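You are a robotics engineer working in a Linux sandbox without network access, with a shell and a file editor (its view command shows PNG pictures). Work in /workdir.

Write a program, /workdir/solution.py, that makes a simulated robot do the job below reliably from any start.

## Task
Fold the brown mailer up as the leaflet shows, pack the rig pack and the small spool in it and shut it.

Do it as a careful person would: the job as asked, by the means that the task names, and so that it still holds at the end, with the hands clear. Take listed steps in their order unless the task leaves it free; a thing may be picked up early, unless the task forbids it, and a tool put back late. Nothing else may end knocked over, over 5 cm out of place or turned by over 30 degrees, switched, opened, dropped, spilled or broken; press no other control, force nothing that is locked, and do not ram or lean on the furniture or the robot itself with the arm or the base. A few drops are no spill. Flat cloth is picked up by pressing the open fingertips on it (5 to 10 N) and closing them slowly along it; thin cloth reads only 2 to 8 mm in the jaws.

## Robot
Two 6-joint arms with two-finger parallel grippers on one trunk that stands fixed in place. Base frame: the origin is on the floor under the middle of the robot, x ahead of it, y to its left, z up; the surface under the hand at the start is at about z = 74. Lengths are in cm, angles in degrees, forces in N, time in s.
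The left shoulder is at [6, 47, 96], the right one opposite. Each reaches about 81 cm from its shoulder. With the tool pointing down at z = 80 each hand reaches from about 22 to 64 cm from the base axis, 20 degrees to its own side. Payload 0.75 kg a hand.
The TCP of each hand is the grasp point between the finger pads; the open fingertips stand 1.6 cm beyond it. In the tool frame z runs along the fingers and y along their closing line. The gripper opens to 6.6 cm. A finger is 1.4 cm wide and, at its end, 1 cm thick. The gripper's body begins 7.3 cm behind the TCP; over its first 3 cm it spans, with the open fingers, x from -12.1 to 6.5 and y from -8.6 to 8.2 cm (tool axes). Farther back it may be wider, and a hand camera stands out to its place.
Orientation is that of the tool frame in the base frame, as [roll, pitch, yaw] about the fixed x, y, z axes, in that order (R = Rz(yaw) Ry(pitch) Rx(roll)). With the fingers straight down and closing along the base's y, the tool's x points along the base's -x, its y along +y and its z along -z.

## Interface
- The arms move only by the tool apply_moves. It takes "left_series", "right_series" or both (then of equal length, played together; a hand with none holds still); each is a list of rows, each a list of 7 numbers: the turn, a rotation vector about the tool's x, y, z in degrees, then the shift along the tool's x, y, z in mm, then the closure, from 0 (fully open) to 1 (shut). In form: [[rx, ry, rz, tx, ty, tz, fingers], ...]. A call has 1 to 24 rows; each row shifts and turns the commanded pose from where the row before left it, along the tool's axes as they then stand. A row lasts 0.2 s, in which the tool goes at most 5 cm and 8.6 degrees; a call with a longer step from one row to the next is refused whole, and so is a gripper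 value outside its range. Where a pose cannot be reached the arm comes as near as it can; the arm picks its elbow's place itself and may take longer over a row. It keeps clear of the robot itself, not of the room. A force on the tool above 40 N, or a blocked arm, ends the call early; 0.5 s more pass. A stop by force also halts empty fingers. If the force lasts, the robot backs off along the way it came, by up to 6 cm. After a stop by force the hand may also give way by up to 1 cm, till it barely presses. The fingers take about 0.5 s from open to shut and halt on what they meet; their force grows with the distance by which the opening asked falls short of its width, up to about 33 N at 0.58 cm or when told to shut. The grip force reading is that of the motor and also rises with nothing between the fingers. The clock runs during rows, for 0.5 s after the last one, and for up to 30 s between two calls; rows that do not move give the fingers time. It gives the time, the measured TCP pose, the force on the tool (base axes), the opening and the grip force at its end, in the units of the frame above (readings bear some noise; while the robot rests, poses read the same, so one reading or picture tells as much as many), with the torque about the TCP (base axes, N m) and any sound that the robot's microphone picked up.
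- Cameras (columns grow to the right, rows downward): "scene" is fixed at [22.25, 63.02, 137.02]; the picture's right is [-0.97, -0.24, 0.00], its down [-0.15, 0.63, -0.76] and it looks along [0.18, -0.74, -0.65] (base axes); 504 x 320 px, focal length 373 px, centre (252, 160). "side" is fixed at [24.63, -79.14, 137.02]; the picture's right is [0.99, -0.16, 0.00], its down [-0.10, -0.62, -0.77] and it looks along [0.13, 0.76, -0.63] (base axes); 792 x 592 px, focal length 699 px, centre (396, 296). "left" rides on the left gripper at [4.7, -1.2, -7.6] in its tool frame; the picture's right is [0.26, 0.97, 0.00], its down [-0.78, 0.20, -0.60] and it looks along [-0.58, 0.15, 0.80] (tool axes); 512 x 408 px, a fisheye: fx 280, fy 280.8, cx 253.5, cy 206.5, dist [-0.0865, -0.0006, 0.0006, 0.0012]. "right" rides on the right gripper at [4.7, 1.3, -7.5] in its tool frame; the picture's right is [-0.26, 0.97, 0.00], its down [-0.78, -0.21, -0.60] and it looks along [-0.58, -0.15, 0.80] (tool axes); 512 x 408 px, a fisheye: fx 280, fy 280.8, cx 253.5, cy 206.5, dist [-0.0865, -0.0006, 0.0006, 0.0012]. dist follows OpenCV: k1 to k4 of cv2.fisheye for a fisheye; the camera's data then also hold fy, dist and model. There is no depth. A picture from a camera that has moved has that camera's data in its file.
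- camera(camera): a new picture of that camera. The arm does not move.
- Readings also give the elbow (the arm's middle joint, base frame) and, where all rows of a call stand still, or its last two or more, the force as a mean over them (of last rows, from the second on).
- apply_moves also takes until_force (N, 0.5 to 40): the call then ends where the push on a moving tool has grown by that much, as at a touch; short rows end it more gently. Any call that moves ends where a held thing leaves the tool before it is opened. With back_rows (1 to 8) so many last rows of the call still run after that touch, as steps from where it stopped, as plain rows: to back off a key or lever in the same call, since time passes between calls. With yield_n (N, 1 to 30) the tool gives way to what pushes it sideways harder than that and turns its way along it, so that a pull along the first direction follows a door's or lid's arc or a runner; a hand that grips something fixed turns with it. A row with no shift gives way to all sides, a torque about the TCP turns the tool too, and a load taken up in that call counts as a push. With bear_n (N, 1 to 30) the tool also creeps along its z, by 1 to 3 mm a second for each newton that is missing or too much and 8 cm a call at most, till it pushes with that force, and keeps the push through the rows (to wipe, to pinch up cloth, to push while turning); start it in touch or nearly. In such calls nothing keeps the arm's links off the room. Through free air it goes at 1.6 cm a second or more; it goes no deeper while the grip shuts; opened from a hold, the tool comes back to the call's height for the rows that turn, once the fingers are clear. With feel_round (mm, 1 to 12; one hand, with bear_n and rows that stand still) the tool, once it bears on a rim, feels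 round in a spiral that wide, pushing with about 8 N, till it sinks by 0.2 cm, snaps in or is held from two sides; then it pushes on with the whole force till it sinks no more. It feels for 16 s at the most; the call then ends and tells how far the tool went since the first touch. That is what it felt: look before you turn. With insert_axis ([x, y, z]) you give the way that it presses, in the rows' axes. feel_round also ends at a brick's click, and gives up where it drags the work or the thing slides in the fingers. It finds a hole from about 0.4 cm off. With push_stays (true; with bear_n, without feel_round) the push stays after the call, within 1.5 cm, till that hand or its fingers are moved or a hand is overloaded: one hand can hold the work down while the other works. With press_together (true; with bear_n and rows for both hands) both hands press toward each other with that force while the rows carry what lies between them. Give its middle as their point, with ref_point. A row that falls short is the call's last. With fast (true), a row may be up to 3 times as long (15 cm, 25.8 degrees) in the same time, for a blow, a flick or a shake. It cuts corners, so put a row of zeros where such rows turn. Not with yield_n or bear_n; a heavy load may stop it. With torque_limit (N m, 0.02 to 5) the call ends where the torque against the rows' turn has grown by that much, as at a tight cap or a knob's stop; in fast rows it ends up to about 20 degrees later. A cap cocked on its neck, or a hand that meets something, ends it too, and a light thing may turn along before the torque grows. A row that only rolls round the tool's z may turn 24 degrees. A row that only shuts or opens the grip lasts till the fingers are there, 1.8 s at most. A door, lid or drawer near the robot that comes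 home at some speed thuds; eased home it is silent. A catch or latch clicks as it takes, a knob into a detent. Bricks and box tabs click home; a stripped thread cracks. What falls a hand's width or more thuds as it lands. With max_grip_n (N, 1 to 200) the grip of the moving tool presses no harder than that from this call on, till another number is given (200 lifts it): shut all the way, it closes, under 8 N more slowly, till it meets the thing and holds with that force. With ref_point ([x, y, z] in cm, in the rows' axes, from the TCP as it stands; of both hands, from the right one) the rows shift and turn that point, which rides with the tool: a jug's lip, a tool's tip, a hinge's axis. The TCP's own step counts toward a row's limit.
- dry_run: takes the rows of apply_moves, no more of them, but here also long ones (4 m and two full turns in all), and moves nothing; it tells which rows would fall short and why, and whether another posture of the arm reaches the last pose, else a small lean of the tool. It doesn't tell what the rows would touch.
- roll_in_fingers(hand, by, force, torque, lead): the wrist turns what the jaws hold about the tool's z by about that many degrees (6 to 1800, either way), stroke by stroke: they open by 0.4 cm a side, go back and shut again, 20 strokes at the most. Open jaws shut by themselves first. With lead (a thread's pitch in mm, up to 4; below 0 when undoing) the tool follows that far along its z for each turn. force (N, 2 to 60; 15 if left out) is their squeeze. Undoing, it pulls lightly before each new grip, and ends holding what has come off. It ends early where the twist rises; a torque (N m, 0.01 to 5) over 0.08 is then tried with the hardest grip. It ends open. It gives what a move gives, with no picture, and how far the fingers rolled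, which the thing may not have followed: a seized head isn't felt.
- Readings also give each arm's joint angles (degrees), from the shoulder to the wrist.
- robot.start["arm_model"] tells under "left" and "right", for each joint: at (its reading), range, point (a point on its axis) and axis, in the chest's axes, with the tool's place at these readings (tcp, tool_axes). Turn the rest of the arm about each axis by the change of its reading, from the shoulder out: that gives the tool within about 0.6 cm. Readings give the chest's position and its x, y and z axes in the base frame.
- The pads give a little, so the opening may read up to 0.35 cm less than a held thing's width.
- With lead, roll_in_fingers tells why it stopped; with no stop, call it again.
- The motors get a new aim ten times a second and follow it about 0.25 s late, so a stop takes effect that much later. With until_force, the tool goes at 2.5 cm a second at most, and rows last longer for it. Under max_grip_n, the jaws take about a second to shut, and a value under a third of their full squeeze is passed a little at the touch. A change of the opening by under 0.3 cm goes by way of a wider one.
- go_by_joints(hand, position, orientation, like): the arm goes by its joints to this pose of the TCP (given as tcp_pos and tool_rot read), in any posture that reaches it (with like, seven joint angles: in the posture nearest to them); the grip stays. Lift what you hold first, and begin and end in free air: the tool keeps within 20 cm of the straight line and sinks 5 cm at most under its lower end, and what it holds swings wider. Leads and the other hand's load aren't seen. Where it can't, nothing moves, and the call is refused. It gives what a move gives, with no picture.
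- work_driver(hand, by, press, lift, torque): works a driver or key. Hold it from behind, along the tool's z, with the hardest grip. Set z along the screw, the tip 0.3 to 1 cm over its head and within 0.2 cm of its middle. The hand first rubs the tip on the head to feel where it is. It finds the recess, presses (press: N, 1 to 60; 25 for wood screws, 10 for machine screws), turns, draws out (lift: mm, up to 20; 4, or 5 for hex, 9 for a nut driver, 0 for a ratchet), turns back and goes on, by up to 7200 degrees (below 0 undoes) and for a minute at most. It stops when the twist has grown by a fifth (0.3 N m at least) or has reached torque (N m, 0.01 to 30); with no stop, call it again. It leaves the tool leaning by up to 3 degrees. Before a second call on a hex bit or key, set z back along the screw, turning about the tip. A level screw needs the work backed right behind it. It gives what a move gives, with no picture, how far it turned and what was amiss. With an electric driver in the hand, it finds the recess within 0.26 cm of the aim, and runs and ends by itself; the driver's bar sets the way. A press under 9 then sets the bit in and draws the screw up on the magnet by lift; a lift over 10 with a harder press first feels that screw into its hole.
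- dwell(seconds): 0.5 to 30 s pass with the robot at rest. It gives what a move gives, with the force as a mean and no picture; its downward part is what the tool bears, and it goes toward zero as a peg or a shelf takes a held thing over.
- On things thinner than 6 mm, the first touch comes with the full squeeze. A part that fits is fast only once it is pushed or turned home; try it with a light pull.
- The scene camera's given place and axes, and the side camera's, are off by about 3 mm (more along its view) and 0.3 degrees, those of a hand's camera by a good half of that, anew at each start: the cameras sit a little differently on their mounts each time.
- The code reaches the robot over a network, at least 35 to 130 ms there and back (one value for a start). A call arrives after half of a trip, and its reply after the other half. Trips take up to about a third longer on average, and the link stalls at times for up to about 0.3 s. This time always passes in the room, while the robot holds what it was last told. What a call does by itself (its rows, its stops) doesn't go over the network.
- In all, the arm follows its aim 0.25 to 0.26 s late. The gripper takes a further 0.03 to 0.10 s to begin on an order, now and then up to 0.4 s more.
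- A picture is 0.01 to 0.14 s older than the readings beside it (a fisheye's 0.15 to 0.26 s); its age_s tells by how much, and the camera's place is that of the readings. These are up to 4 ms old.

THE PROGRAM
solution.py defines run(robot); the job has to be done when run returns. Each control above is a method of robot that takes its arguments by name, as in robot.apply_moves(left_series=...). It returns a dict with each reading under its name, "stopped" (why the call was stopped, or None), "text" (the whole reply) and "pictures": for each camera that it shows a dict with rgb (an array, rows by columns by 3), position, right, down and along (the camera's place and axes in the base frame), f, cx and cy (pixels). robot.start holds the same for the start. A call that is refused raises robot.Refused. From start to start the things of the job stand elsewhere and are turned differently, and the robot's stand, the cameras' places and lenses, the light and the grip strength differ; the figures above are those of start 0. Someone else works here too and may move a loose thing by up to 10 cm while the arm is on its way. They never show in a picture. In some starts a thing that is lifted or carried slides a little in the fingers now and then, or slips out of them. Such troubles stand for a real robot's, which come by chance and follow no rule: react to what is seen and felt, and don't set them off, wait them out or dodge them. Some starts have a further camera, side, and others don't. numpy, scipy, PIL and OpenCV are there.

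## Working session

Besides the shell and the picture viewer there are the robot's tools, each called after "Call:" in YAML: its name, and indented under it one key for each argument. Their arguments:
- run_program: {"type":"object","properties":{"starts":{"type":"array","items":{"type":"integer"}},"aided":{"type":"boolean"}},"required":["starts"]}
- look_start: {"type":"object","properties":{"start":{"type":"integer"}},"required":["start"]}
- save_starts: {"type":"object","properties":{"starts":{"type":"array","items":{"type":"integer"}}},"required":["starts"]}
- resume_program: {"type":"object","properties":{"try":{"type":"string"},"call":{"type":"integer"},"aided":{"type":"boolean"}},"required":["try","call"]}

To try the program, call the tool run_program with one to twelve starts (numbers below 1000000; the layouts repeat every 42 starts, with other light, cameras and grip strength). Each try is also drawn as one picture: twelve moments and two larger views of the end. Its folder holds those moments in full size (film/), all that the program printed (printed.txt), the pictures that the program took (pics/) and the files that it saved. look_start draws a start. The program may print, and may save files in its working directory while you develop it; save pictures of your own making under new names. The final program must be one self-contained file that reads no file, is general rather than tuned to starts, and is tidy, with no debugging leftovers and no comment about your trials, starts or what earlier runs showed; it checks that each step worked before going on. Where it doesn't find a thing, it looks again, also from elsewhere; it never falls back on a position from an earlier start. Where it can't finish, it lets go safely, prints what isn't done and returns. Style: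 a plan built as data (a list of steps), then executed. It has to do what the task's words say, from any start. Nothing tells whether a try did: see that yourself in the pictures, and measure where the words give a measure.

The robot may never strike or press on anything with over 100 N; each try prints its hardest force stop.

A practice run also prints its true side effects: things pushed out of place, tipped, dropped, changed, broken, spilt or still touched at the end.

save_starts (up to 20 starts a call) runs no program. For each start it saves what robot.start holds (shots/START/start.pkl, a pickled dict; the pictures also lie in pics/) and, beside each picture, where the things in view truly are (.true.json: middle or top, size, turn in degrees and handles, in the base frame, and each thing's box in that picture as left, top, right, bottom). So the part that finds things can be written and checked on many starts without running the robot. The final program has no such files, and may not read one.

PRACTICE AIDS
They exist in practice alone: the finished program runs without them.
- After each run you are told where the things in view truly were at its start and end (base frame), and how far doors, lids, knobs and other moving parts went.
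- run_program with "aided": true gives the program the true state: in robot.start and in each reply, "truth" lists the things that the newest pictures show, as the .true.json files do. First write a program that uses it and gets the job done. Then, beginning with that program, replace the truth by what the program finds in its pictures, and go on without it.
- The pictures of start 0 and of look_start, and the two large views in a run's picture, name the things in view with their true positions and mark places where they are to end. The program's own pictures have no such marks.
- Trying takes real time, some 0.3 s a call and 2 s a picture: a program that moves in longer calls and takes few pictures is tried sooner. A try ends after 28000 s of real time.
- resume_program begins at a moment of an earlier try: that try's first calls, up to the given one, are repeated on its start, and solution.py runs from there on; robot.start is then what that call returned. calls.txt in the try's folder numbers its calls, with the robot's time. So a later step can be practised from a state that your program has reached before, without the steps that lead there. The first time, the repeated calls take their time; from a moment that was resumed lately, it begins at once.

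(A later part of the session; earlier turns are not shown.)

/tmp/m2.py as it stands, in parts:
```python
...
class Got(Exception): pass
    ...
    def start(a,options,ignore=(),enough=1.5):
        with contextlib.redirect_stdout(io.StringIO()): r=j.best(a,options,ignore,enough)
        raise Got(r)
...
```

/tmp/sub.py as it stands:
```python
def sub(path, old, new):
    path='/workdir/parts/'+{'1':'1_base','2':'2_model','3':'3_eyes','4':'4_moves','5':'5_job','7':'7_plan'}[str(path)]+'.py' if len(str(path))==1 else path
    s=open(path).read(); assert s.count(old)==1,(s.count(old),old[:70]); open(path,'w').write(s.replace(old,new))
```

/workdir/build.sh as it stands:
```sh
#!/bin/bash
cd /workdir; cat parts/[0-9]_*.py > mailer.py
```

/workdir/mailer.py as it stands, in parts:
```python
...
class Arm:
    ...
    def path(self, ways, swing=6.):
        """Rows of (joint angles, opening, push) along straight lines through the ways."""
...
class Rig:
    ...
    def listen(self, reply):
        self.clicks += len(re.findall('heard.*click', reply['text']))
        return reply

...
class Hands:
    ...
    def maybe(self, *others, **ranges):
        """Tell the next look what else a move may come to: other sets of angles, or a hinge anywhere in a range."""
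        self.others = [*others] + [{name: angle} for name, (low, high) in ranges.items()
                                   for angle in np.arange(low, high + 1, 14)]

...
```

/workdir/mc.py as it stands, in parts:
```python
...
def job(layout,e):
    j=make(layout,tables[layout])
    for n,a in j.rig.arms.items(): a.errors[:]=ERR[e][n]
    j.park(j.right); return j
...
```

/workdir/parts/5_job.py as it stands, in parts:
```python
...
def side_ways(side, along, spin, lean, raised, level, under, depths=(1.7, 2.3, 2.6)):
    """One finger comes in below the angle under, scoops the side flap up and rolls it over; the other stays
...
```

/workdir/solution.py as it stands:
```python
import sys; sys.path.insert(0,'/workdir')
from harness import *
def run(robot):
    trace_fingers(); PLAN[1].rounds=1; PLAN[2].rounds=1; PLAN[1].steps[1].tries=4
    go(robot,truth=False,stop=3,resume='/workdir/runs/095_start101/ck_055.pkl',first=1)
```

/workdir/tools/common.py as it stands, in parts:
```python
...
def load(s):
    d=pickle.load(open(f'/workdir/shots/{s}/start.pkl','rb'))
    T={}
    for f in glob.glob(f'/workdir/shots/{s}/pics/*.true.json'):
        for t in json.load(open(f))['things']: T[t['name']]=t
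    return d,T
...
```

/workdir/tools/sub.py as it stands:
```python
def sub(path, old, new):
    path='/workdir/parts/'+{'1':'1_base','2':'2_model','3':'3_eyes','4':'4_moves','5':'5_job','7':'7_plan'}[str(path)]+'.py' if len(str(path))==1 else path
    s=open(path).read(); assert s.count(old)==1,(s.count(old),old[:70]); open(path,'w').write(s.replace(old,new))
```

```bash
cd /workdir && sed -n 178,256p parts/5_job.py && sed -n 683,800p parts/5_job.py && sed -n '/def maybe/,/^    def [a-z]*(self/p' parts/4_moves.py && sed -n '/^class Rig/,$p' parts/1_base.py | head -60
```

```text
             Way(above + 5 * EZ, gap=OPEN)])


def clasp(box, name, point, R, slack=OPEN, off=0):
    """One finger touches a flap of the lid near a point; the other keeps some slack behind the lid."""
    normal = box.panel('lid')[0][:, 2]
    sign = np.sign(R[:, 1] @ normal)
    ahead, tip = sign * R[:, 1], touching(box, name, point, R, off, FINGER * [1, sign, 1])
    gap = min(OPEN, max((tip - box.on('lid', 0, 16, -CARD / 2)) @ normal, 0) / (ahead @ normal) + slack)
    return Way(tip - gap / 2 * ahead, R, gap, box=box)


def on_wing(box, side, slope, sign, angle, *more):
    """The hand comes along the lid from one side and clasps that wing, folded to an angle."""
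    R = box.pinch('lid', (0, 0), 90 - SIDE[side] * (90 - slope), sign)[1]
    return clasp(box.folded(**{'wing' + side: angle}), 'wing' + side, (SIDE[side] * 11.5, 16.7), R, *more)


def wing_ways(box, side, slope, sign, top):
    """One finger brings a wing round, and the jaws squeeze it toward the lid. Then they let it go."""
    at, start = partial(on_wing, box, side, slope, sign), min(box['wing' + side], 110)
    first, last = at(start, OPEN, 1.3), at(92, OPEN, .8)
    return ([replace(first, p=first.p - 3 * first.R[:, 2]), first] + [at(angle) for angle in np.linspace(start, 120, 12)] +
            [at(angle, slack) for angle, slack in zip(np.linspace(128, top, 6), (2, 1.2, .6, .3, 0, 0))],
            [replace(at(angle, slack), rows=2) for angle, slack in ((145, .5), (125, 1), (105, 1.5))] +
            [last, replace(last, p=last.p - 3 * last.R[:, 2])])


def on_corner(box, spin, lean, lid, tuck, tilt=-23, slack=OPEN, sink=0, off=0):
    """The hand comes from above and clasps the corner between the lid and the tuck flap."""
    way = clasp(box.folded(lid=lid, tuck=tuck), 'tuck', (MIDDLE, 24.75), box.tool(270, tilt, spin, lean), slack, off)
    return replace(way, p=way.p + sink * way.R[:, 2])


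def curl_ways(box, lean, spin):
    """One finger curls the tuck flap over, and the other comes to rest on the lid."""
    at = partial(on_corner, box, spin, lean, box['lid'])
    first = at(box['tuck'], off=1.5)
    return ([replace(first, p=first.p - 2.5 * first.R[:, 2]), first] + [at(tuck) for tuck in np.linspace(box['tuck'], 100, 10)] +
            [at(104, slack=.8, sink=.3), at(108, slack=0, sink=.4)])


def shut_ways(box, lean, spin):
    """The jaws squeeze the corner and take the tuck flap down behind the front wall. Then the front finger
    lets it go while the rear one presses the lid home. The lid's slope counts from the vertical."""
    upright, tight = 90 - box['back'], 3.8

    def pressing(slope, tilt, gap, push):
        state, across = box.folded(lid=upright + slope, tuck=100), box.R[:, 1] * cosd(tilt) + EZ * sind(tilt)
        p = state.on('lid', MIDDLE, 16.8, -CARD / 2) - max(gap, 4.2) / 2 * across + .67 * abs(sind(lean)) * EZ
        return Way(p, box.tool(270, tilt, spin, lean), gap, -push * EZ, box=state)
    down = [replace(on_corner(box, spin, lean, upright + slope, 116, slope - 32, 0, .4), gap=tight)
            for slope in np.linspace(box['lid'] - upright, 64, 12)]
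    home = [pressing(*key) for key in ((69, 24, tight, 1), (72, 14, tight, 2), (77, 3, 4.9, 3), (83, -6, 5.6, 4), (89, -6, 5.6, 11))]
    return ([replace(down[0], rows=6)] + down[1:] + home,
            [replace(home[-1], p=home[-1].p + rise * EZ, push=NOTHING, rows=2) for rise in (1, 8)])


def prop_ways(box, along, azimuth, tilt, spin):
    """The shut fingertips come to stand against the back wall."""
    R = box.tool(azimuth, tilt, spin)
    clear, against = (touching(box, 'back', (along, 9.2), R, off) for off in (2, -.15))
    return [[Way(clear + box.R @ [13 - along, 1, 2], R, 0), Way(clear), Way(against, step=.8, rows=3)]]


# ---------------------------------------------------------------- the steps

# Where the mailer is best worked on.
FOLDING, BOXING, TIPPED, CLOSING, SHUTTING = (36, 19, -82), (35, 17, -106), (32, 13, -90), (31, 9.5, -92), (31.5, 9.5, -96)
UPRIGHT = 88.5  # a wall that leans in at all stops the side wall's top strip
LEAN = 18       # of the lid, as it goes from the right hand to the left
# The opening, the downward push and the inward tilts with which a side wall's tab is worked into its slot.
ROCKING = [(0, 5, (8, 0, 8)), (.65, 3, (4, -2, 5)), (0, 12, (-5, 11)), (.85, 3, (4, -1, 4)), (0, 18, (-2, 14, 0, 14)),
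           (.5, 8, (-4, 8, -4, 8))]
SIGHTS = [((9, -4, 16), 0, 15, 180), ((8, -4, 9), 0, 40, 180), ((5, -6, 14), 50, 30, 150),
          ((12, -2, 11), -40, 30, 210), ((10, -5, 12), 20, 25, 230), ((12, -3, 15), 0, 35, 130)]
LOOKOUTS = [(38, -18, 96), (50, -8, 96), (32, 0, 98), (34, -34, 96)]


    def hold_lid(self):
        """The left hand pinches the lid across the flat wing, sets it upright and slides the mailer to its last place."""
        self.park(self.right)
        there = self.station(SHUTTING, self.box.folded(lid=0))
        route = lambda box: [box.folded(lid=0, wingL=0), box.folded(lid=0, wingL=0).moved(there)]
        keys = [(180 - slope, 7.3 / cosd(slope)) for slope in (4, 10, 18)]
        self.pinch(self.left, 'lid', (-5.3, 17.8), keys, route, slack=3, but=['wingL', 'tuck'])
        self.maybe(dict(lid=-45))
        self.lead(self.left, *route(self.box))
        self.look()

    def hold_down(self):
        """Where that wing is already folded, the left hand presses the left wall down instead."""
        def plan(tilt, spin):
            R = self.box.tool(180, tilt, spin)
            p = self.box.at(-8.2, -3.8, 6.1 + lowest(R))
            return [[Way(p + 2 * EZ - 3 * self.box.R[:, 0], R, 0), Way(p + .8 * EZ), Way(p, push=-16 * EZ, rows=3)]]
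        self.park(self.right)
        _, (ways,) = self.begin(self.left, plan, ranked((22, 30, 40), (90, 270, 0, 180)), ['wingL'])
        self.go(self.left, *ways)
        self.grips[self.left] = Grip('strip', None, 0, 5)

    def clasp_lid(self):
        """The right hand folds its wing on to the lid and takes the lid over by it. A lid that has been shut before is bent back."""
        def plan(*key):
            leaning = [on_wing(self.box.folded(lid=lid), 'R', *key, angle) for lid, angle in ((0, 178), (LEAN, 178), (LEAN, 100))]
            return wing_ways(self.box, 'R', *key, 178)[0], leaning
        arm = self.right
        key, (over, _) = self.begin(arm, plan, ranked((14, 18, 8, 23), (1, -1)), ['wingR', 'lid', 'tuck'])
        self.maybe(wingR=(0, 105))
        self.go(arm, *over, Way(gap=0, rows=3), sliding=True)
        self.go(arm, Way(gap=.4, rows=3), Way(gap=0, rows=3), sliding=True)
        pose = lambda box: attrgetter('p', 'R')(on_wing(box, 'R', *key, 178, 0))
        self.grips[arm] = Grip('wing', pose, after=dict(wingR=102), leave=lambda box: wing_ways(box, 'R', *key, 178)[1])
        if not .45 < arm.width < 1.3:
            raise Stuck('the right wing got away')
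        self.box, self.others = self.box.folded(wingR=174), []
        if self.box['lid'] > LEAN:
            self.lead(arm, self.box.folded(lid=-12), bearing=3)
            self.wait(2)
        self.let_go(self.left)
        self.set_lid(self.shutting(2)[0])

    def shutting(self, lid):
        """States in which the lid may be shut, the best first."""
        there = self.station(SHUTTING, self.box.folded(lid=0))
        return [self.box.moved(there + [0, *shift]).folded(lid=lid, **LEVEL) for shift in
                ((0, 0), (0, 5), (2, 0), (2, 5), (0, -4), (0, 10), (-2, 8), (4, 5))]

    def set_lid(self, state):
        """The right hand takes the mailer to a state by its lid, and keeps it down on the table."""
        self.lead(self.right, state, push=5, bearing=2)
        self.look()

    def fold_wing(self):
        top = 162 + 5 * self.attempt
        self.push(self.left, 'wingL', lambda *key: wing_ways(self.box, 'L', *key, top), product((10, 4, 18), (1, -1)), 3, 93,
                  but=['lid', 'tuck'])

    def curl_tuck(self):
        """The left hand folds the tuck flap and takes the lid over by its corner."""
        plan = lambda *key: (curl_ways(self.box, *key), *shut_ways(self.box, *key))
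        move = self.left, plan, ranked((12, 9, 15, 6), (90,), cost=.05), ['tuck', 'lid', 'wingR']
        self.set_lid(self.suited(*move, self.shutting(LEAN)))
        key, (curl, _, _) = self.begin(*move)
        self.maybe(tuck=(0, 66))
        self.go(self.left, *curl, sliding=True)
        self.grips[self.left] = Grip('corner', None, OPEN, 6, dict(tuck=60), key=key)
        self.box = self.box.folded(tuck=108)
        self.let_go(self.right)
        self.look()

    def prop(self):
        """The right hand stands behind the mailer, which would slide away as the corner is squeezed."""
        plan = lambda *key: prop_ways(self.box, *key)
        room, _, key, _, _ = self.choose(self.right, plan, ranked((0, 1.5, 3, 5), (18, 25), (50, 60, 70), SPINS, cost=.15), ['back'], 1)
        if room > -.4:
            _, (ways,) = self.begin(self.right, plan, [key], ['back'], 1)
            self.go(self.right, *ways)
            self.grips[self.right] = Grip('prop', None, 0, 6)

    def tuck_in(self):
        """The left hand shuts the lid, with the tuck flap inside the front wall."""
        shut, leave = shut_ways(self.box, *self.grips.pop(self.left).key)
        self.maybe(*(dict(lid=lid, tuck=64) for lid in (0, 15, 32, 49)), dict(lid=49, tuck=36), dict(lid=73, tuck=100))
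        self.box = self.box.folded(lid=88, tuck=90)
        self.go(self.left, *shut, squeeze=8, sliding=True)
        self.wait(4)
        self.go(self.left, *leave, sliding=True)
        self.park(self.right)
        self.look()

    def press_lid(self):
        def plan(spin):
            p, R = self.box.at(0, -3.3, 6.25), self.box.tool(0, 0, spin)
            return [[Way(p + 6 * EZ, R, 0), Way(p + 2.4 * EZ), Way(p, step=.5), Way(push=-(12 + 5 * self.attempt) * EZ, rows=5),
                     Way(rows=3), Way(p + .4 * EZ, push=NOTHING, rows=2), Way(p + 8 * EZ)]]
        _, (ways,) = self.begin(self.left, plan, product((0, 90, 180, 270)), ['lid', 'tuck'])
        self.box = self.box.folded(lid=90, tuck=90)
        self.maybe(dict(lid=49, tuck=68), lid=(62, 90))
        self.go(self.left, *ways[:-2])
        self.wait(4)
        self.go(self.left, *ways[-2:])
        self.presses += 1
        self.look()

    def maybe(self, *others, **ranges):
        """Tell the next look what else a move may come to: other sets of angles, or a hinge anywhere in a range."""
        self.others = [*others] + [{name: angle} for name, (low, high) in ranges.items()
                                   for angle in np.arange(low, high + 1, 14)]

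    def look(self, odds=3):
class Rig:
    """Turns paths into calls of the robot."""

    def __init__(self, robot):
        self.robot = robot
        self.arms = {name: Arm(name, robot.start) for name in SHOULDER}
        self.clicks = 0

    def listen(self, reply):
        self.clicks += len(re.findall('heard.*click', reply['text']))
        return reply

    def take(self, reply):
        for arm in self.arms.values():
            arm.read(reply)
        return self.listen(reply)

    def picture(self, camera):
        return self.listen(self.robot.camera(camera=camera))['pictures'][camera]

    def wait(self, seconds):
        self.take(self.robot.dwell(seconds=seconds))

    def jump(self, arm, q):
        """Go by the joints; this also makes the commanded pose known again after a stop."""
        p, R = tool_pose(arm.name, q)
        angles = Rotation.from_matrix(R).as_euler('xyz', degrees=True)
        reply = self.take(self.robot.go_by_joints(hand=arm.name, position=p.tolist(), orientation=angles.tolist(),
                                                  like=np.insert(q, 2, 0).tolist()))
        arm.aim, arm.want, arm.last_way, arm.push, arm.adrift = (p, R), q, np.zeros(6), NOTHING, False
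        if reply['stopped'] or abs(arm.q - q).max() > 12:
            self.give_up(reply['stopped'] or 'the arm took another posture')

    def give_up(self, why):
        for arm in self.arms.values():
            arm.aim, arm.want, arm.push, arm.adrift = arm.read_pose, arm.q, NOTHING, True
        raise Stuck(why)

    def play(self, paths, squeeze=200, free=False, sliding=False):
        """Play the arms' paths together. With sliding, card may slip from between the fingers."""
        count = max(map(len, paths.values()))
        paths = {arm: path + path[-1:] * (count - len(path)) for arm, path in paths.items()}
        commands = {arm: arm.commands(path) for arm, path in paths.items()}
        rows, marks = self.rows(paths, commands)
        for first in range(0, len(marks), ROWS):
            series = {arm.name + '_series': rows[arm][first:first + ROWS] for arm in paths}
            limit = {'max_grip_n': squeeze} if any(arm.squeeze != squeeze for arm in paths) else {}
            reply = self.take(self.robot.apply_moves(**series, **limit))
            stopped = reply['stopped'] or ('out of reach' in reply['text'] and 'a row fell short')
            row = re.search(r'row (\d+)', reply['text']) if stopped else None
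            i, aims = marks[min(first + (int(row[1]) if row else ROWS), len(marks)) - 1]
            slid = stopped and sliding and 'left the tool' in stopped
            for arm, path in paths.items():
                arm.squeeze = squeeze
                if slid:
                    self.jump(arm, commands[arm][i][0])
                else:
                    arm.aim = aims[arm]
                (arm.want, arm.gap, arm.push), arm.last_way = path[i], commands[arm][i][1]
            if slid:
```

```bash
cd /workdir && cat > /tmp/e.py <<'EOF'
from sub import sub
sub(5, "        self.maybe(tuck=(0, 66))\n", "        self.maybe(dict(lid=33, tuck=2), tuck=(0, 66))\n")
sub(5, "def side_ways(side, along, spin, lean, raised, level, under, depths=(1.7, 2.3, 2.6)):", "def side_ways(side, along, spin, lean, raised, level, under):")
sub(1, "        self.clicks = 0\n\n    def listen(self, reply):\n", "        self.clicks, self.time = 0, robot.start['time']\n\n    def listen(self, reply):\n        self.time = reply.get('time', self.time)\n")
sub(7, "    needed: bool = True\n", "    needed: bool = True\n\n    def __str__(self):\n        words = [self.act.__name__] + [getattr(arg, 'name', arg) for arg in self.args[:1]]\n        return ' '.join(words).replace('_', ' ')\n")
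sub(7, "        held = bool(job.grips)\n", "        held = bool(job.grips)\n        print(f'{job.rig.time:.0f} s: {step}')\n")
EOF
PYTHONPATH=tools:$PYTHONPATH python /tmp/e.py; sed -n 86,128p parts/5_job.py; grep -n "depths" parts/*.py; python - <<'EOF'
import pickle
s=pickle.load(open('/workdir/shots/1000/start.pkl','rb')); print(list(s.keys()), s['time'])
EOF
cat mc.py | head -40
```

```text
def side_angles(side, outer=0, top=0, inner=0):
    return {'outer' + side: outer, 'top' + side: top, 'inner' + side: inner}


def side_outcomes(side):
    """A side that is latched, one that has sprung half open, one that is stuck on the way, and a flap that got away."""
    return [{**side_angles(side, *flap), 'front_ear' + side: ears, 'back_ear' + side: ears} for *flap, ears in
            ((90, 79, 100, 90), (51, 54, 62, 82), (51, 37, 67, 82), (85, 48, 82, 86), (51, 54, 38, 82), (51, 54, 15, 82),
             (51, 30, 30, 82), (52, 38, -35, 82), (30, 15, 15, 82), (10, 3, 3, 82))]


def side_ways(side, along, spin, lean, raised, level, under):
    """One finger comes in below the angle under, scoops the side flap up and rolls it over; the other stays
    outside the wall. Once the flap's edge is off the finger, the mailer goes from raised to level.
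    A flap that has sprung half open is first set upright by the outer finger."""
    sign = SIDE[side]
    outer, top, inner = (raised[name] for name in side_angles(side))
    # The three hinges' angles, the hand's tilt and opening, and how far under the flap's edge the finger is.
    keys = np.array([[under, top, inner, 42, 0, depths[0]], [25, top + 3, inner + 3, 36, 0, depths[1]],
                     [50, top + 8, inner + 8, 20, 0, depths[2]], [85, top + 18, inner + 18, 12, 2.5, 2.6],
                     [90, 45, 45, 12, 5.6, 2], [90, 55, 55, 9, 5.2, 1.7], [90, 68, 67, 3, 4, 1.7]])
    sprung = outer > 30 and top + inner > 60
    if sprung:
        keys[:5] = np.linspace([outer - 12, top, inner, 38, 6.4, 1.7], [90, top, inner, 30, 6.4, 1.7], 5)
    elif outer > 22:
        keys[:3, 0] = np.maximum(keys[:3, 0], outer + np.array([-12, 5, 15]))

    def at(t, box):
        *angles, tilt, gap, depth = (np.interp(t, range(7), column) for column in keys.T)
        state, tilt = box.folded(**side_angles(side, *angles)), tilt + box['tip']
        R = box.tool(90 - 90 * sign, tilt, spin, lean * np.clip(t - 1.4, 0, 1))
        edge = state.on('inner' + side, sign * 20.95, along, -CARD / 2)
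        p = behind(edge, -sign * box.R[:, 0], box.R[:, 2], max(sum(angles), 80 - tilt), depth, R, gap + 1e-6)
        if sprung and t <= 4:
            p = state.on('outer' + side, sign * 13.1, along, -CARD / 2) + gap / 2 * R[:, 1] * np.sign(R[2, 1])
        return Way(np.r_[p[:2], max(p[2], TABLE + .9)], R, gap, step=9, box=state)
    sweep = lambda first, last, box: [at(t, box) for t in np.arange(first, last + .1, .25)]
    under, roll = at(0, raised), sweep(5 if sprung else 4.25, 6, level)
    outside = replace(under, p=under.p + 3.5 * sign * raised.R[:, 0], step=3)
    return ([replace(outside, p=outside.p + 5 * EZ), outside, under], sweep(.25, 2.75, raised),
            [at(2.75, box) for box in raised.toward(level, count=6)], sweep(3, 4, level),
            roll + [Way(*astride(level, side, along, spin, lean, 3.8), 3.8, rows=3, box=roll[-1].box)])

parts/5_job.py:104:    keys = np.array([[under, top, inner, 42, 0, depths[0]], [25, top + 3, inner + 3, 36, 0, depths[1]],
parts/5_job.py:105:                     [50, top + 8, inner + 8, 20, 0, depths[2]], [85, top + 18, inner + 18, 12, 2.5, 2.6],
['stopped', 'text', 'time', 'left_tcp_pos', 'left_tool_rot', 'left_ft_force', 'left_torque', 'left_grip_width', 'left_finger_force', 'left_joint angles', 'left_elbow', 'right_tcp_pos', 'right_tool_rot', 'right_ft_force', 'right_torque', 'right_grip_width', 'right_finger_force', 'right_joint angles', 'right_elbow', 'chest position', 'chest axes', 'pictures', 'arm_model'] 0.0
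"Monte Carlo dry runs: mc.py SEED FIRST LAST LAYOUTS..."
import sys; sys.path.insert(0,'/workdir')
from fake import *
tables=pickle.load(open('/workdir/ck/tables2.pkl','rb')); ERR=pickle.load(open('/workdir/ck/errors.pkl','rb'))
_ap=Job.approach; CH=[]
def approach(s,arm,*a,**k):
    try: return _ap(s,arm,*a,**k)
    finally: CH.append(OUT[-1])
Job.approach=approach
def job(layout,e):
    j=make(layout,tables[layout])
    for n,a in j.rig.arms.items(): a.errors[:]=ERR[e][n]
    j.park(j.right); return j
def report(tag,t,why):
    low={}
    for k,r,what,key,pose in CH:
        if r<(-.15 if k[:4] in("rais",) else .15): low[k]='%.1f %s'%(r,what[:6])
    print(tag,'%ds'%(time.time()-t),'; '.join(f'{k} {v}' for k,v in low.items()),'=> '+why if why else '',flush=True); CH.clear()
if __name__=='__main__':
    rng=np.random.default_rng(int(sys.argv[1]))
    for s in map(int,sys.argv[2:]):
        e=rng.choice(list(ERR)); j=job(s,e); t=time.time()
        try: why=dry(j)
        except Exception as ex: why=traceback.format_exc()[-300:]
        report(f'{s}/{e}',t,why)
```

```bash
cd /workdir && cat > /tmp/e.py <<'EOF'
from sub import sub
sub(5, "[[under, top, inner, 42, 0, depths[0]], [25, top + 3, inner + 3, 36, 0, depths[1]],", "[[under, top, inner, 42, 0, 1.7], [25, top + 3, inner + 3, 36, 0, 2.3],")
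sub(5, "20, 0, depths[2]]", "20, 0, 2.6]")
EOF
PYTHONPATH=tools:$PYTHONPATH python /tmp/e.py; ./build.sh; OMP_NUM_THREADS=1 timeout 200 python mc.py 1 3 ; python -m pyflakes mailer.py 2>/dev/null | head; python - <<'EOF'
import sys; sys.path.insert(0,'/workdir')
import mailer
print([str(s) for st in mailer.PLAN for s in st.steps])
EOF
head -30 mailer.py; cp mailer.py solution.py; mkdir -p ck/v096 && cp -r parts ck/v096/
```

```text
3/68 19s  
['survey', 'drag', 'ratchet back earL', 'carry', 'ratchet front', 'ratchet front', 'crease front', 'carry', 'raise back', 'raise back', 'hold back', 'recline', 'fold ear back earL', 'fold ear front earL', 'fold ear back earL', 'right front', 'close left', 'latch again L', 'seat L', 'tip up', 'fold ear back earR', 'fold ear front earR', 'fold ear back earR', 'close right', 'latch again R', 'seat R', 'pack rig pack', 'pack small spool', 'hold lid', 'hold down', 'clasp lid', 'fold wing', 'curl tuck', 'prop', 'tuck in', 'press lid']
"""Folds the brown mailer, packs the rig pack and the small spool in it and shuts it.

The job is the list PLAN at the end of this file. Lengths are in cm, angles in degrees,
forces in N. The mailer's own frame has X along its long side, Y toward the lid and Z up,
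with the origin on the table under the middle of its base.
"""
import math
import re
from dataclasses import dataclass, field, replace
from functools import cached_property, partial
from itertools import product
from operator import attrgetter

import cv2
import numpy as np
from scipy import ndimage
from scipy.optimize import least_squares
from scipy.spatial import cKDTree
from scipy.spatial.transform import Rotation

EX, EY, EZ = np.eye(3)
NOTHING = np.zeros(3)
TABLE = 74.0
ROWS = 24       # in one call


class Stuck(Exception):
    """A move could not be made, or did not do what it should."""
```

Call:
run_program:
  starts: [116,117,118,119,120,121,122,123,124,125,126,127]

```text
start 116: the program ran to its end; ended at 896 s after 485 calls; force stops 0; side effects: none; picture: runs/097_start116/film.png
truly, at the start (base frame, cm): brown mailer middle [37.3, 13.2, 74.1], turned -60.0 degrees; rig pack middle [50.5, -26.2, 75.7], turned -99.0 degrees; brown mailer inside top [37.7, 13.4, 74.3], turned -60.0 degrees; small spool middle [41.3, -24.7, 75.7], turned -99.0 degrees; brown mailer front wall middle [30.4, 9.2, 74.1], turned to 0.0 degrees (shut 90.0, open 0.0); order board middle [46.1, -25.5, 74.4], turned -99.0 degrees; brown mailer left front ear middle [25.1, 18.5, 74.1], turned to -0.0 degrees (shut 90.0, open 0.0); brown mailer left outer wall middle [31.4, 23.4, 74.1], turned to -0.0 degrees (shut 90.0, open 0.0); brown mailer right front ear middle [35.9, 0.0, 74.1], turned to -0.0 degrees (shut 90.0, open 0.0); brown mailer back wall middle [44.3, 17.3, 74.1], turned to -0.0 degrees (shut 90.0, open 0.0); brown mailer left wall top middle [29.8, 26.2, 74.1], turned to -0.0 degrees (shut 90.0, open 0.0); brown mailer right outer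 wall middle [43.2, 3.1, 74.1], turned to -0.0 degrees (shut 90.0, open 0.0); brown mailer left back ear middle [38.8, 26.5, 74.1], turned to 0.0 degrees (shut 90.0, open 0.0); brown mailer right inner wall middle [46.4, -2.4, 74.1], turned to -0.0 degrees (shut 90.0, open 0.0); brown mailer left inner wall middle [28.2, 28.9, 74.1], turned to -0.0 degrees (shut 90.0, open 0.0); brown mailer right wall top middle [44.9, 0.3, 74.1], turned to -0.0 degrees (shut 90.0, open 0.0)
truly, at the end (base frame, cm): brown mailer middle [31.0, 11.2, 74.1], turned -99.0 degrees; red beaded hook middle [45.9, -41.2, 75.6], turned -76.0 degrees; blue beaded hook middle [36.2, -42.6, 75.6], turned -96.0 degrees; yellow beaded hook middle [27.7, -40.8, 75.6], turned -82.0 degrees; red rig braid middle [45.8, -51.9, 75.0]; blue rig braid middle [37.0, -52.8, 75.0]; rig parts board middle [37.0, -52.5, 74.7], turned -90.0 degrees; brown mailer left wall top middle [32.4, 19.6, 79.9], turned to 90.7 degrees (shut 90.0, open 0.0); order board middle [46.1, -25.5, 74.4], turned -99.0 degrees; yellow rig braid middle [29.0, -51.3, 75.0]; brown mailer left outer wall middle [32.4, 19.9, 77.1], turned to 89.5 degrees (shut 90.0, open 0.0); brown mailer left inner wall middle [32.3, 19.2, 77.1], turned to 88.6 degrees (shut 90.0, open 0.0); brown mailer left lid wing middle [32.7, 18.4, 77.6], turned to 98.6 degrees (shut 90.0, open 0.0); brown mailer left front ear middle [29.2, 20.1, 77.1], turned to 89.4 degrees (shut 90.0, open 0.0); red lead weight middle [46.0, -60.7, 75.7], turned -95.0 degrees; blue lead weight middle [37.0, -62.2, 75.7], turned -80.0 degrees
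truly, parts that move: brown mailer front wall turns from 90 (shut) to 0 (open) degrees: 0 at the start, 0 to 151.7 on the way, 83.8 at the end; brown mailer left front ear turns from 90 (shut) to 0 (open) degrees: -0 at the start, -38.9 to 146.2 on the way, 89.4 at the end; brown mailer left outer wall turns from 90 (shut) to 0 (open) degrees: -0 at the start, -0 to 90.5 on the way, 89.5 at the end; brown mailer right front ear turns from 90 (shut) to 0 (open) degrees: -0 at the start, -38.9 to 154.6 on the way, 89.4 at the end; brown mailer back wall turns from 90 (shut) to 0 (open) degrees: -0 at the start, -0.1 to 133.1 on the way, 86.9 at the end; brown mailer left wall top turns from 90 (shut) to 0 (open) degrees: -0 at the start, -0 to 98.4 on the way, 90.7 at the end; brown mailer right outer wall turns from 90 (shut) to 0 (open) degrees: -0 at the start, -0.2 to 90.5 on the way, 89.5 at the end; brown mailer left back ear turns from 90 (shut) to 0 (open) degrees: 0 at the start, -16 to 162.8 on the way, 89.4 at the end
0 s: survey
70 s: drag
81 s: ratchet back earL
93 s: ratchet back earL
106 s: carry
122 s: ratchet front
136 s: ratchet front
148 s: ratchet front
160 s: crease front
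200 s: raise back
234 s: raise back
254 s: hold back
320 s: recline
366 s: fold ear back earL
401 s: fold ear front earL
419 s: fold ear front earL
439 s: right front
457 s: close left
481 s: seat L
490 s: tip up
506 s: fold ear back earR
525 s: fold ear front earR
544 s: fold ear front earR
563 s: close right
599 s: seat R
609 s: pack rig pack
637 s: pack small spool
Trying again: stopped in row 9 (right hand): the held thing left the tool; the commanded pose is now the measured one.
653 s: pack small spool
682 s: hold lid
715 s: clasp lid
740 s: fold wing
766 s: fold wing
803 s: curl tuck
846 s: prop
855 s: tuck in
874 s: press lid

start 117: the program ran to its end; ended at 948 s after 470 calls; force stops 0; side effects: none; picture: runs/097_start117/film.png
truly, at the start (base frame, cm): brown mailer middle [34.1, 24.6, 74.1], turned -123.0 degrees; rig pack middle [36.0, -4.2, 75.7], turned 17.0 degrees; brown mailer inside top [34.4, 24.4, 74.3], turned -123.0 degrees; small spool middle [38.6, -13.1, 75.7], turned 17.0 degrees; order board middle [37.3, -8.5, 74.4], turned 17.0 degrees; brown mailer front wall middle [27.3, 28.9, 74.1], turned to 0.0 degrees (shut 90.0, open 0.0); brown mailer left outer wall middle [40.4, 34.5, 74.1], turned to -0.0 degrees (shut 90.0, open 0.0); brown mailer left front ear middle [33.2, 37.9, 74.1], turned to -0.0 degrees (shut 90.0, open 0.0); brown mailer right inner wall middle [24.3, 9.3, 74.1], turned to -0.0 degrees (shut 90.0, open 0.0); brown mailer left wall top middle [42.2, 37.2, 74.1], turned to -0.0 degrees (shut 90.0, open 0.0); brown mailer right wall top middle [26.0, 12.0, 74.1], turned to -0.0 degrees (shut 90.0, open 0.0); brown mailer back wall middle [40.9, 20.2, 74.1], turned to -0.0 degrees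 (shut 90.0, open 0.0); brown mailer right back ear middle [35.0, 11.3, 74.1], turned to 0.0 degrees (shut 90.0, open 0.0); brown mailer left back ear middle [46.5, 29.4, 74.1], turned to 0.0 degrees (shut 90.0, open 0.0); brown mailer left inner wall middle [43.9, 39.9, 74.1], turned to -0.0 degrees (shut 90.0, open 0.0); brown mailer right outer wall middle [27.7, 14.7, 74.1], turned to -0.0 degrees (shut 90.0, open 0.0)
truly, at the end (base frame, cm): brown mailer middle [32.5, 13.7, 74.1], turned -107.0 degrees; blue rig braid middle [37.0, -37.9, 75.0]; red lead weight middle [46.0, -45.7, 75.7], turned -95.0 degrees; red rig braid middle [45.8, -36.9, 75.0]; blue lead weight middle [37.0, -47.3, 75.7], turned -80.0 degrees; rig parts board middle [37.0, -37.5, 74.7], turned -90.0 degrees; brown mailer left wall top middle [34.9, 21.9, 80.0], turned to 89.7 degrees (shut 90.0, open 0.0); yellow lead weight middle [29.6, -44.8, 75.7], turned -104.0 degrees; blue beaded hook middle [36.2, -27.6, 75.6], turned -96.0 degrees; red beaded hook middle [45.9, -26.2, 75.6], turned -76.0 degrees; yellow rig braid middle [29.1, -36.3, 75.0]; brown mailer left outer wall middle [35.0, 22.2, 77.1], turned to 89.5 degrees (shut 90.0, open 0.0); brown mailer left lid wing middle [35.1, 20.8, 77.8], turned to 94.3 degrees (shut 90.0, open 0.0); brown mailer left front ear middle [31.8, 22.8, 77.1], turned to 89.4 degrees (shut 90.0, open 0.0); brown mailer left inner wall middle [34.8, 21.6, 77.1], turned to 89.5 degrees (shut 90.0, open 0.0); yellow beaded hook middle [27.7, -25.8, 75.6], turned -82.0 degrees
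truly, parts that move: brown mailer front wall turns from 90 (shut) to 0 (open) degrees: 0 at the start, 0 to 150.8 on the way, 83.7 at the end; brown mailer left outer wall turns from 90 (shut) to 0 (open) degrees: -0 at the start, -0.3 to 90.5 on the way, 89.5 at the end; brown mailer left front ear turns from 90 (shut) to 0 (open) degrees: -0 at the start, -35.8 to 140.1 on the way, 89.4 at the end; brown mailer right inner wall turns from 90 (shut) to 0 (open) degrees: -0 at the start, -0 to 110.3 on the way, 89.6 at the end; brown mailer left wall top turns from 90 (shut) to 0 (open) degrees: -0 at the start, -0 to 95 on the way, 89.7 at the end; brown mailer right wall top turns from 90 (shut) to 0 (open) degrees: -0 at the start, -0.7 to 97.1 on the way, 89.7 at the end; brown mailer back wall turns from 90 (shut) to 0 (open) degrees: -0 at the start, -0 to 134.1 on the way, 86.8 at the end; brown mailer right back ear turns from 90 (shut) to 0 (open) degrees: 0 at the start, -2.9 to 157.5 on the way, 89.4 at the end
0 s: survey
72 s: drag
84 s: drag
93 s: drag
103 s: drag
112 s: ratchet back earL
126 s: ratchet back earL
138 s: carry
154 s: ratchet front
170 s: ratchet front
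182 s: ratchet front
194 s: crease front
234 s: raise back
270 s: raise back
348 s: hold back
419 s: recline
464 s: fold ear back earL
500 s: fold ear front earL
519 s: right front
539 s: close left
569 s: seat L
578 s: tip up
594 s: fold ear back earR
613 s: fold ear front earR
640 s: close right
686 s: seat R
696 s: pack rig pack
724 s: pack small spool
750 s: hold lid
778 s: clasp lid
815 s: fold wing
843 s: curl tuck
891 s: prop
906 s: tuck in
926 s: press lid

start 118: the program ran to its end; ended at 701 s after 456 calls; force stops 0; side effects: none; picture: runs/097_start118/film.png
truly, at the start (base frame, cm): brown mailer middle [37.5, 17.8, 74.1], turned -81.0 degrees; rig pack middle [50.6, -17.1, 75.7], turned -81.0 degrees; brown mailer inside top [37.9, 17.8, 74.3], turned -81.0 degrees; small spool middle [41.5, -18.6, 75.7], turned -81.0 degrees; brown mailer left back ear middle [43.7, 29.6, 74.1], turned to 0.0 degrees (shut 90.0, open 0.0); brown mailer left outer wall middle [35.7, 29.4, 74.1], turned to -0.0 degrees (shut 90.0, open 0.0); order board middle [46.2, -17.8, 74.4], turned -81.0 degrees; brown mailer back wall middle [45.5, 19.0, 74.1], turned to -0.0 degrees (shut 90.0, open 0.0); brown mailer left wall top middle [35.2, 32.6, 74.1], turned to -0.0 degrees (shut 90.0, open 0.0); brown mailer left lid wing middle [51.8, 30.0, 74.1], turned to 0.0 degrees (shut 90.0, open 0.0); brown mailer left inner wall middle [34.7, 35.7, 74.1], turned to -0.0 degrees (shut 90.0, open 0.0); brown mailer lid middle [53.3, 20.3, 74.1], turned to -0.0 degrees (shut 90.0, open 0.0); brown mailer left front ear middle [28.0, 27.1, 74.1], turned to -0.0 degrees (shut 90.0, open 0.0); yellow beaded hook middle [32.7, -30.8, 75.6], turned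 -82.0 degrees; blue beaded hook middle [41.2, -32.6, 75.6], turned -96.0 degrees; brown mailer front wall middle [29.6, 16.5, 74.1], turned to 0.0 degrees (shut 90.0, open 0.0)
truly, at the end (base frame, cm): brown mailer middle [31.4, 11.2, 74.1], turned -101.0 degrees; blue beaded hook middle [41.2, -32.6, 75.6], turned -96.0 degrees; blue rig braid middle [42.0, -42.8, 75.0]; rig parts board middle [42.0, -42.5, 74.7], turned -90.0 degrees; yellow rig braid middle [34.0, -41.3, 75.0]; yellow beaded hook middle [32.7, -30.8, 75.6], turned -82.0 degrees; red beaded hook middle [50.9, -31.2, 75.6], turned -76.0 degrees; red rig braid middle [50.8, -41.9, 75.0]; yellow lead weight middle [34.6, -49.7, 75.7], turned -104.0 degrees; blue lead weight middle [42.0, -52.2, 75.7], turned -80.0 degrees; brown mailer left wall top middle [33.0, 19.5, 79.9], turned to 91.1 degrees (shut 90.0, open 0.0); red lead weight middle [51.0, -50.7, 75.7], turned -95.0 degrees; brown mailer left outer wall middle [33.1, 19.9, 77.1], turned to 89.5 degrees (shut 90.0, open 0.0); brown mailer left lid wing middle [33.4, 18.5, 77.6], turned to 93.7 degrees (shut 90.0, open 0.0); brown mailer left inner wall middle [33.0, 19.2, 77.1], turned to 88.2 degrees (shut 90.0, open 0.0); brown mailer left front ear middle [29.9, 20.1, 77.1], turned to 89.4 degrees (shut 90.0, open 0.0)
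truly, parts that move: brown mailer left back ear turns from 90 (shut) to 0 (open) degrees: 0 at the start, -15.5 to 152.6 on the way, 89.4 at the end; brown mailer left outer wall turns from 90 (shut) to 0 (open) degrees: -0 at the start, -0 to 90.5 on the way, 89.5 at the end; brown mailer back wall turns from 90 (shut) to 0 (open) degrees: -0 at the start, -0.2 to 134.3 on the way, 87.1 at the end; brown mailer left wall top turns from 90 (shut) to 0 (open) degrees: -0 at the start, -0 to 98.4 on the way, 91.1 at the end; brown mailer left lid wing turns from 90 (shut) to 0 (open) degrees: 0 at the start, 0 to 163.8 on the way, 93.7 at the end; brown mailer left inner wall turns from 90 (shut) to 0 (open) degrees: -0 at the start, -0 to 111.2 on the way, 88.2 at the end; brown mailer lid turns from 90 (shut) to 0 (open) degrees: -0 at the start, -83.5 to 95.6 on the way, 95.6 at the end; brown mailer left front ear turns from 90 (shut) to 0 (open) degrees: -0 at the start, -39.3 to 155.1 on the way, 89.4 at the end
0 s: survey
74 s: ratchet back earL
89 s: ratchet back earL
101 s: carry
116 s: ratchet front
131 s: ratchet front
142 s: ratchet front
154 s: ratchet front
166 s: crease front
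206 s: raise back
238 s: hold back
254 s: recline
271 s: fold ear back earL
293 s: fold ear front earL
313 s: fold ear front earL
331 s: right front
347 s: close left
372 s: seat L
381 s: tip up
403 s: fold ear back earR
422 s: fold ear front earR
442 s: fold ear front earR
461 s: close right
495 s: seat R
505 s: pack rig pack
542 s: pack small spool
570 s: hold lid
590 s: clasp lid
612 s: fold wing
628 s: curl tuck
649 s: prop
660 s: tuck in
679 s: press lid

start 119: the program ran to its end; ended at 795 s after 465 calls; force stops 0; side effects: none; picture: runs/097_start119/film.png
truly, at the start (base frame, cm): brown mailer middle [34.1, 15.1, 74.1], turned -101.0 degrees; rig pack middle [35.1, -21.9, 75.7], turned 102.0 degrees; brown mailer inside top [34.5, 15.0, 74.3], turned -101.0 degrees; small spool middle [44.2, -19.9, 75.7], turned 102.0 degrees; order board middle [39.5, -20.9, 74.4], turned 102.0 degrees; yellow beaded hook middle [32.7, -35.8, 75.6], turned -82.0 degrees; brown mailer right inner wall middle [30.8, -2.7, 74.1], turned to -0.0 degrees (shut 90.0, open 0.0); blue beaded hook middle [41.2, -37.6, 75.6], turned -96.0 degrees; brown mailer front wall middle [26.2, 16.5, 74.1], turned to 0.0 degrees (shut 90.0, open 0.0); brown mailer right wall top middle [31.4, 0.3, 74.1], turned to -0.0 degrees (shut 90.0, open 0.0); red beaded hook middle [50.9, -36.2, 75.6], turned -76.0 degrees; brown mailer left front ear middle [28.3, 27.1, 74.1], turned to -0.0 degrees (shut 90.0, open 0.0); brown mailer back wall middle [42.0, 13.6, 74.1], turned to -0.0 degrees (shut 90.0, open 0.0); brown mailer left outer wall middle [36.3, 26.6, 74.1], turned to -0.0 degrees (shut 90.0, open 0.0); brown mailer right back ear middle [39.9, 3.1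, 74.1], turned to 0.0 degrees (shut 90.0, open 0.0); brown mailer right front ear middle [24.4, 6.0, 74.1], turned to -0.0 degrees (shut 90.0, open 0.0)
truly, at the end (base frame, cm): brown mailer middle [31.8, 10.9, 74.1], turned -100.0 degrees; blue beaded hook middle [41.2, -37.6, 75.6], turned -96.0 degrees; yellow beaded hook middle [32.7, -35.8, 75.6], turned -82.0 degrees; red beaded hook middle [50.9, -36.2, 75.6], turned -76.0 degrees; blue rig braid middle [42.0, -47.8, 75.0]; yellow rig braid middle [34.1, -46.3, 75.0]; rig parts board middle [42.0, -47.5, 74.7], turned -90.0 degrees; red rig braid middle [50.8, -46.9, 75.0]; brown mailer left wall top middle [33.3, 19.3, 80.0], turned to 90.5 degrees (shut 90.0, open 0.0); yellow lead weight middle [34.6, -54.7, 75.7], turned -104.0 degrees; blue lead weight middle [42.0, -57.2, 75.7], turned -80.0 degrees; brown mailer left outer wall middle [33.4, 19.6, 77.1], turned to 89.5 degrees (shut 90.0, open 0.0); brown mailer left back ear middle [36.3, 18.7, 77.1], turned to 89.4 degrees (shut 90.0, open 0.0); red lead weight middle [51.0, -55.7, 75.7], turned -95.0 degrees; brown mailer left lid wing middle [33.6, 18.2, 77.8], turned to 94.3 degrees (shut 90.0, open 0.0); brown mailer left inner wall middle [33.2, 18.9, 77.1], turned to 88.8 degrees (shut 90.0, open 0.0)
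truly, parts that move: brown mailer right inner wall turns from 90 (shut) to 0 (open) degrees: -0 at the start, -0 to 110 on the way, 87.8 at the end; brown mailer front wall turns from 90 (shut) to 0 (open) degrees: 0 at the start, 0 to 152 on the way, 84.1 at the end; brown mailer right wall top turns from 90 (shut) to 0 (open) degrees: -0 at the start, -0 to 98.1 on the way, 91.5 at the end; brown mailer left front ear turns from 90 (shut) to 0 (open) degrees: -0 at the start, -40.6 to 146 on the way, 89.4 at the end; brown mailer back wall turns from 90 (shut) to 0 (open) degrees: -0 at the start, -0.3 to 132.9 on the way, 86.2 at the end; brown mailer left outer wall turns from 90 (shut) to 0 (open) degrees: -0 at the start, -0 to 90.5 on the way, 89.5 at the end; brown mailer right back ear turns from 90 (shut) to 0 (open) degrees: 0 at the start, -1.2 to 155.1 on the way, 89.4 at the end; brown mailer right front ear turns from 90 (shut) to 0 (open) degrees: -0 at the start, -40.6 to 158.2 on the way, 89.4 at the end
0 s: survey
74 s: drag
86 s: ratchet back earL
100 s: ratchet back earL
113 s: carry
129 s: ratchet front
145 s: ratchet front
158 s: ratchet front
170 s: crease front
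213 s: raise back
248 s: raise back
271 s: hold back
290 s: recline
308 s: fold ear back earL
330 s: fold ear front earL
349 s: fold ear front earL
369 s: right front
387 s: close left
413 s: seat L
424 s: tip up
441 s: fold ear back earR
460 s: fold ear front earR
480 s: fold ear front earR
499 s: close right
538 s: seat R
548 s: pack rig pack
587 s: pack small spool
620 s: hold lid
654 s: clasp lid
697 s: fold wing
714 s: curl tuck
738 s: prop
752 s: tuck in
772 s: press lid

start 120: the program ran to its end; ended at 688 s after 457 calls; force stops 1, the hardest at 40 N; side effects: none; picture: runs/097_start120/film.png
truly, at the start (base frame, cm): brown mailer middle [30.9, 27.7, 74.1], turned -85.0 degrees; rig pack middle [47.3, -12.9, 75.7], turned -161.0 degrees; brown mailer inside top [31.3, 27.7, 74.3], turned -85.0 degrees; small spool middle [44.2, -4.2, 75.7], turned -161.0 degrees; brown mailer back wall middle [38.9, 28.4, 74.1], turned to -0.0 degrees (shut 90.0, open 0.0); brown mailer left outer wall middle [29.8, 39.4, 74.1], turned to -0.0 degrees (shut 90.0, open 0.0); brown mailer left back ear middle [37.7, 39.1, 74.1], turned to 0.0 degrees (shut 90.0, open 0.0); brown mailer front wall middle [22.9, 26.9, 74.1], turned to 0.0 degrees (shut 90.0, open 0.0); brown mailer left wall top middle [29.5, 42.6, 74.1], turned to -0.0 degrees (shut 90.0, open 0.0); brown mailer left front ear middle [22.0, 37.6, 74.1], turned to -0.0 degrees (shut 90.0, open 0.0); brown mailer lid middle [46.7, 29.1, 74.1], turned to -0.0 degrees (shut 90.0, open 0.0); brown mailer left inner wall middle [29.2, 45.7, 74.1], turned to -0.0 degrees (shut 90.0, open 0.0); brown mailer right back ear middle [39.7, 17.7, 74.1], turned to 0.0 degrees (shut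 90.0, open 0.0); brown mailer left lid wing middle [45.9, 38.9, 74.1], turned to 0.0 degrees (shut 90.0, open 0.0); brown mailer right outer wall middle [31.9, 16.0, 74.1], turned to -0.0 degrees (shut 90.0, open 0.0); brown mailer right front ear middle [24.0, 16.3, 74.1], turned to -0.0 degrees (shut 90.0, open 0.0)
truly, at the end (base frame, cm): brown mailer middle [31.7, 10.9, 74.1], turned -98.0 degrees; blue rig braid middle [37.0, -37.8, 75.0]; red lead weight middle [46.0, -45.7, 75.7], turned -95.0 degrees; red rig braid middle [45.8, -36.9, 75.0]; blue lead weight middle [37.0, -47.2, 75.7], turned -80.0 degrees; rig parts board middle [37.0, -37.5, 74.7], turned -90.0 degrees; yellow lead weight middle [29.6, -44.7, 75.7], turned -104.0 degrees; blue beaded hook middle [36.2, -27.6, 75.6], turned -96.0 degrees; red beaded hook middle [45.9, -26.2, 75.6], turned -76.0 degrees; yellow rig braid middle [29.0, -36.3, 75.0]; brown mailer left wall top middle [32.9, 19.4, 79.9], turned to 91.3 degrees (shut 90.0, open 0.0); brown mailer left outer wall middle [33.0, 19.7, 77.1], turned to 89.5 degrees (shut 90.0, open 0.0); yellow beaded hook middle [27.7, -25.8, 75.6], turned -82.0 degrees; brown mailer left lid wing middle [33.3, 18.3, 77.6], turned to 94.6 degrees (shut 90.0, open 0.0); brown mailer left inner wall middle [32.9, 19.0, 77.1], turned to 88.0 degrees (shut 90.0, open 0.0); brown mailer left front ear middle [29.8, 19.8, 77.1], turned to 89.4 degrees (shut 90.0, open 0.0)
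truly, parts that move: brown mailer back wall turns from 90 (shut) to 0 (open) degrees: -0 at the start, -0 to 132.8 on the way, 86.7 at the end; brown mailer left outer wall turns from 90 (shut) to 0 (open) degrees: -0 at the start, -0 to 90.5 on the way, 89.5 at the end; brown mailer left back ear turns from 90 (shut) to 0 (open) degrees: 0 at the start, -12.8 to 159.1 on the way, 89.4 at the end; brown mailer front wall turns from 90 (shut) to 0 (open) degrees: 0 at the start, 0 to 153.3 on the way, 84.3 at the end; brown mailer left wall top turns from 90 (shut) to 0 (open) degrees: -0 at the start, -0.1 to 98 on the way, 91.3 at the end; brown mailer left front ear turns from 90 (shut) to 0 (open) degrees: -0 at the start, -44.7 to 137.9 on the way, 89.4 at the end; brown mailer lid turns from 90 (shut) to 0 (open) degrees: -0 at the start, -82.2 to 95.9 on the way, 95.9 at the end; brown mailer left inner wall turns from 90 (shut) to 0 (open) degrees: -0 at the start, -0.1 to 111.2 on the way, 88 at the end
0 s: survey
67 s: drag
80 s: ratchet back earL
93 s: ratchet back earL
105 s: ratchet front
120 s: ratchet front
Trying again: stopped in row 6 (left hand): the force on the tool passed its limit at 40 N (the readings are from after the stop); the commanded pose is now the measured one.
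131 s: ratchet front
144 s: ratchet front
156 s: crease front
200 s: carry
217 s: raise back
251 s: hold back
269 s: recline
284 s: fold ear back earL
303 s: fold ear front earL
321 s: fold ear front earL
340 s: right front
357 s: close left
382 s: seat L
392 s: tip up
410 s: fold ear back earR
429 s: fold ear front earR
450 s: close right
487 s: seat R
496 s: pack rig pack
524 s: pack small spool
553 s: hold lid
573 s: clasp lid
596 s: fold wing
611 s: curl tuck
634 s: prop
648 s: tuck in
668 s: press lid

start 121: the program ran to its end; ended at 845 s after 374 calls; force stops 3, the hardest at 46 N; side effects: post box right inner is still touched; picture: runs/097_start121/film.png
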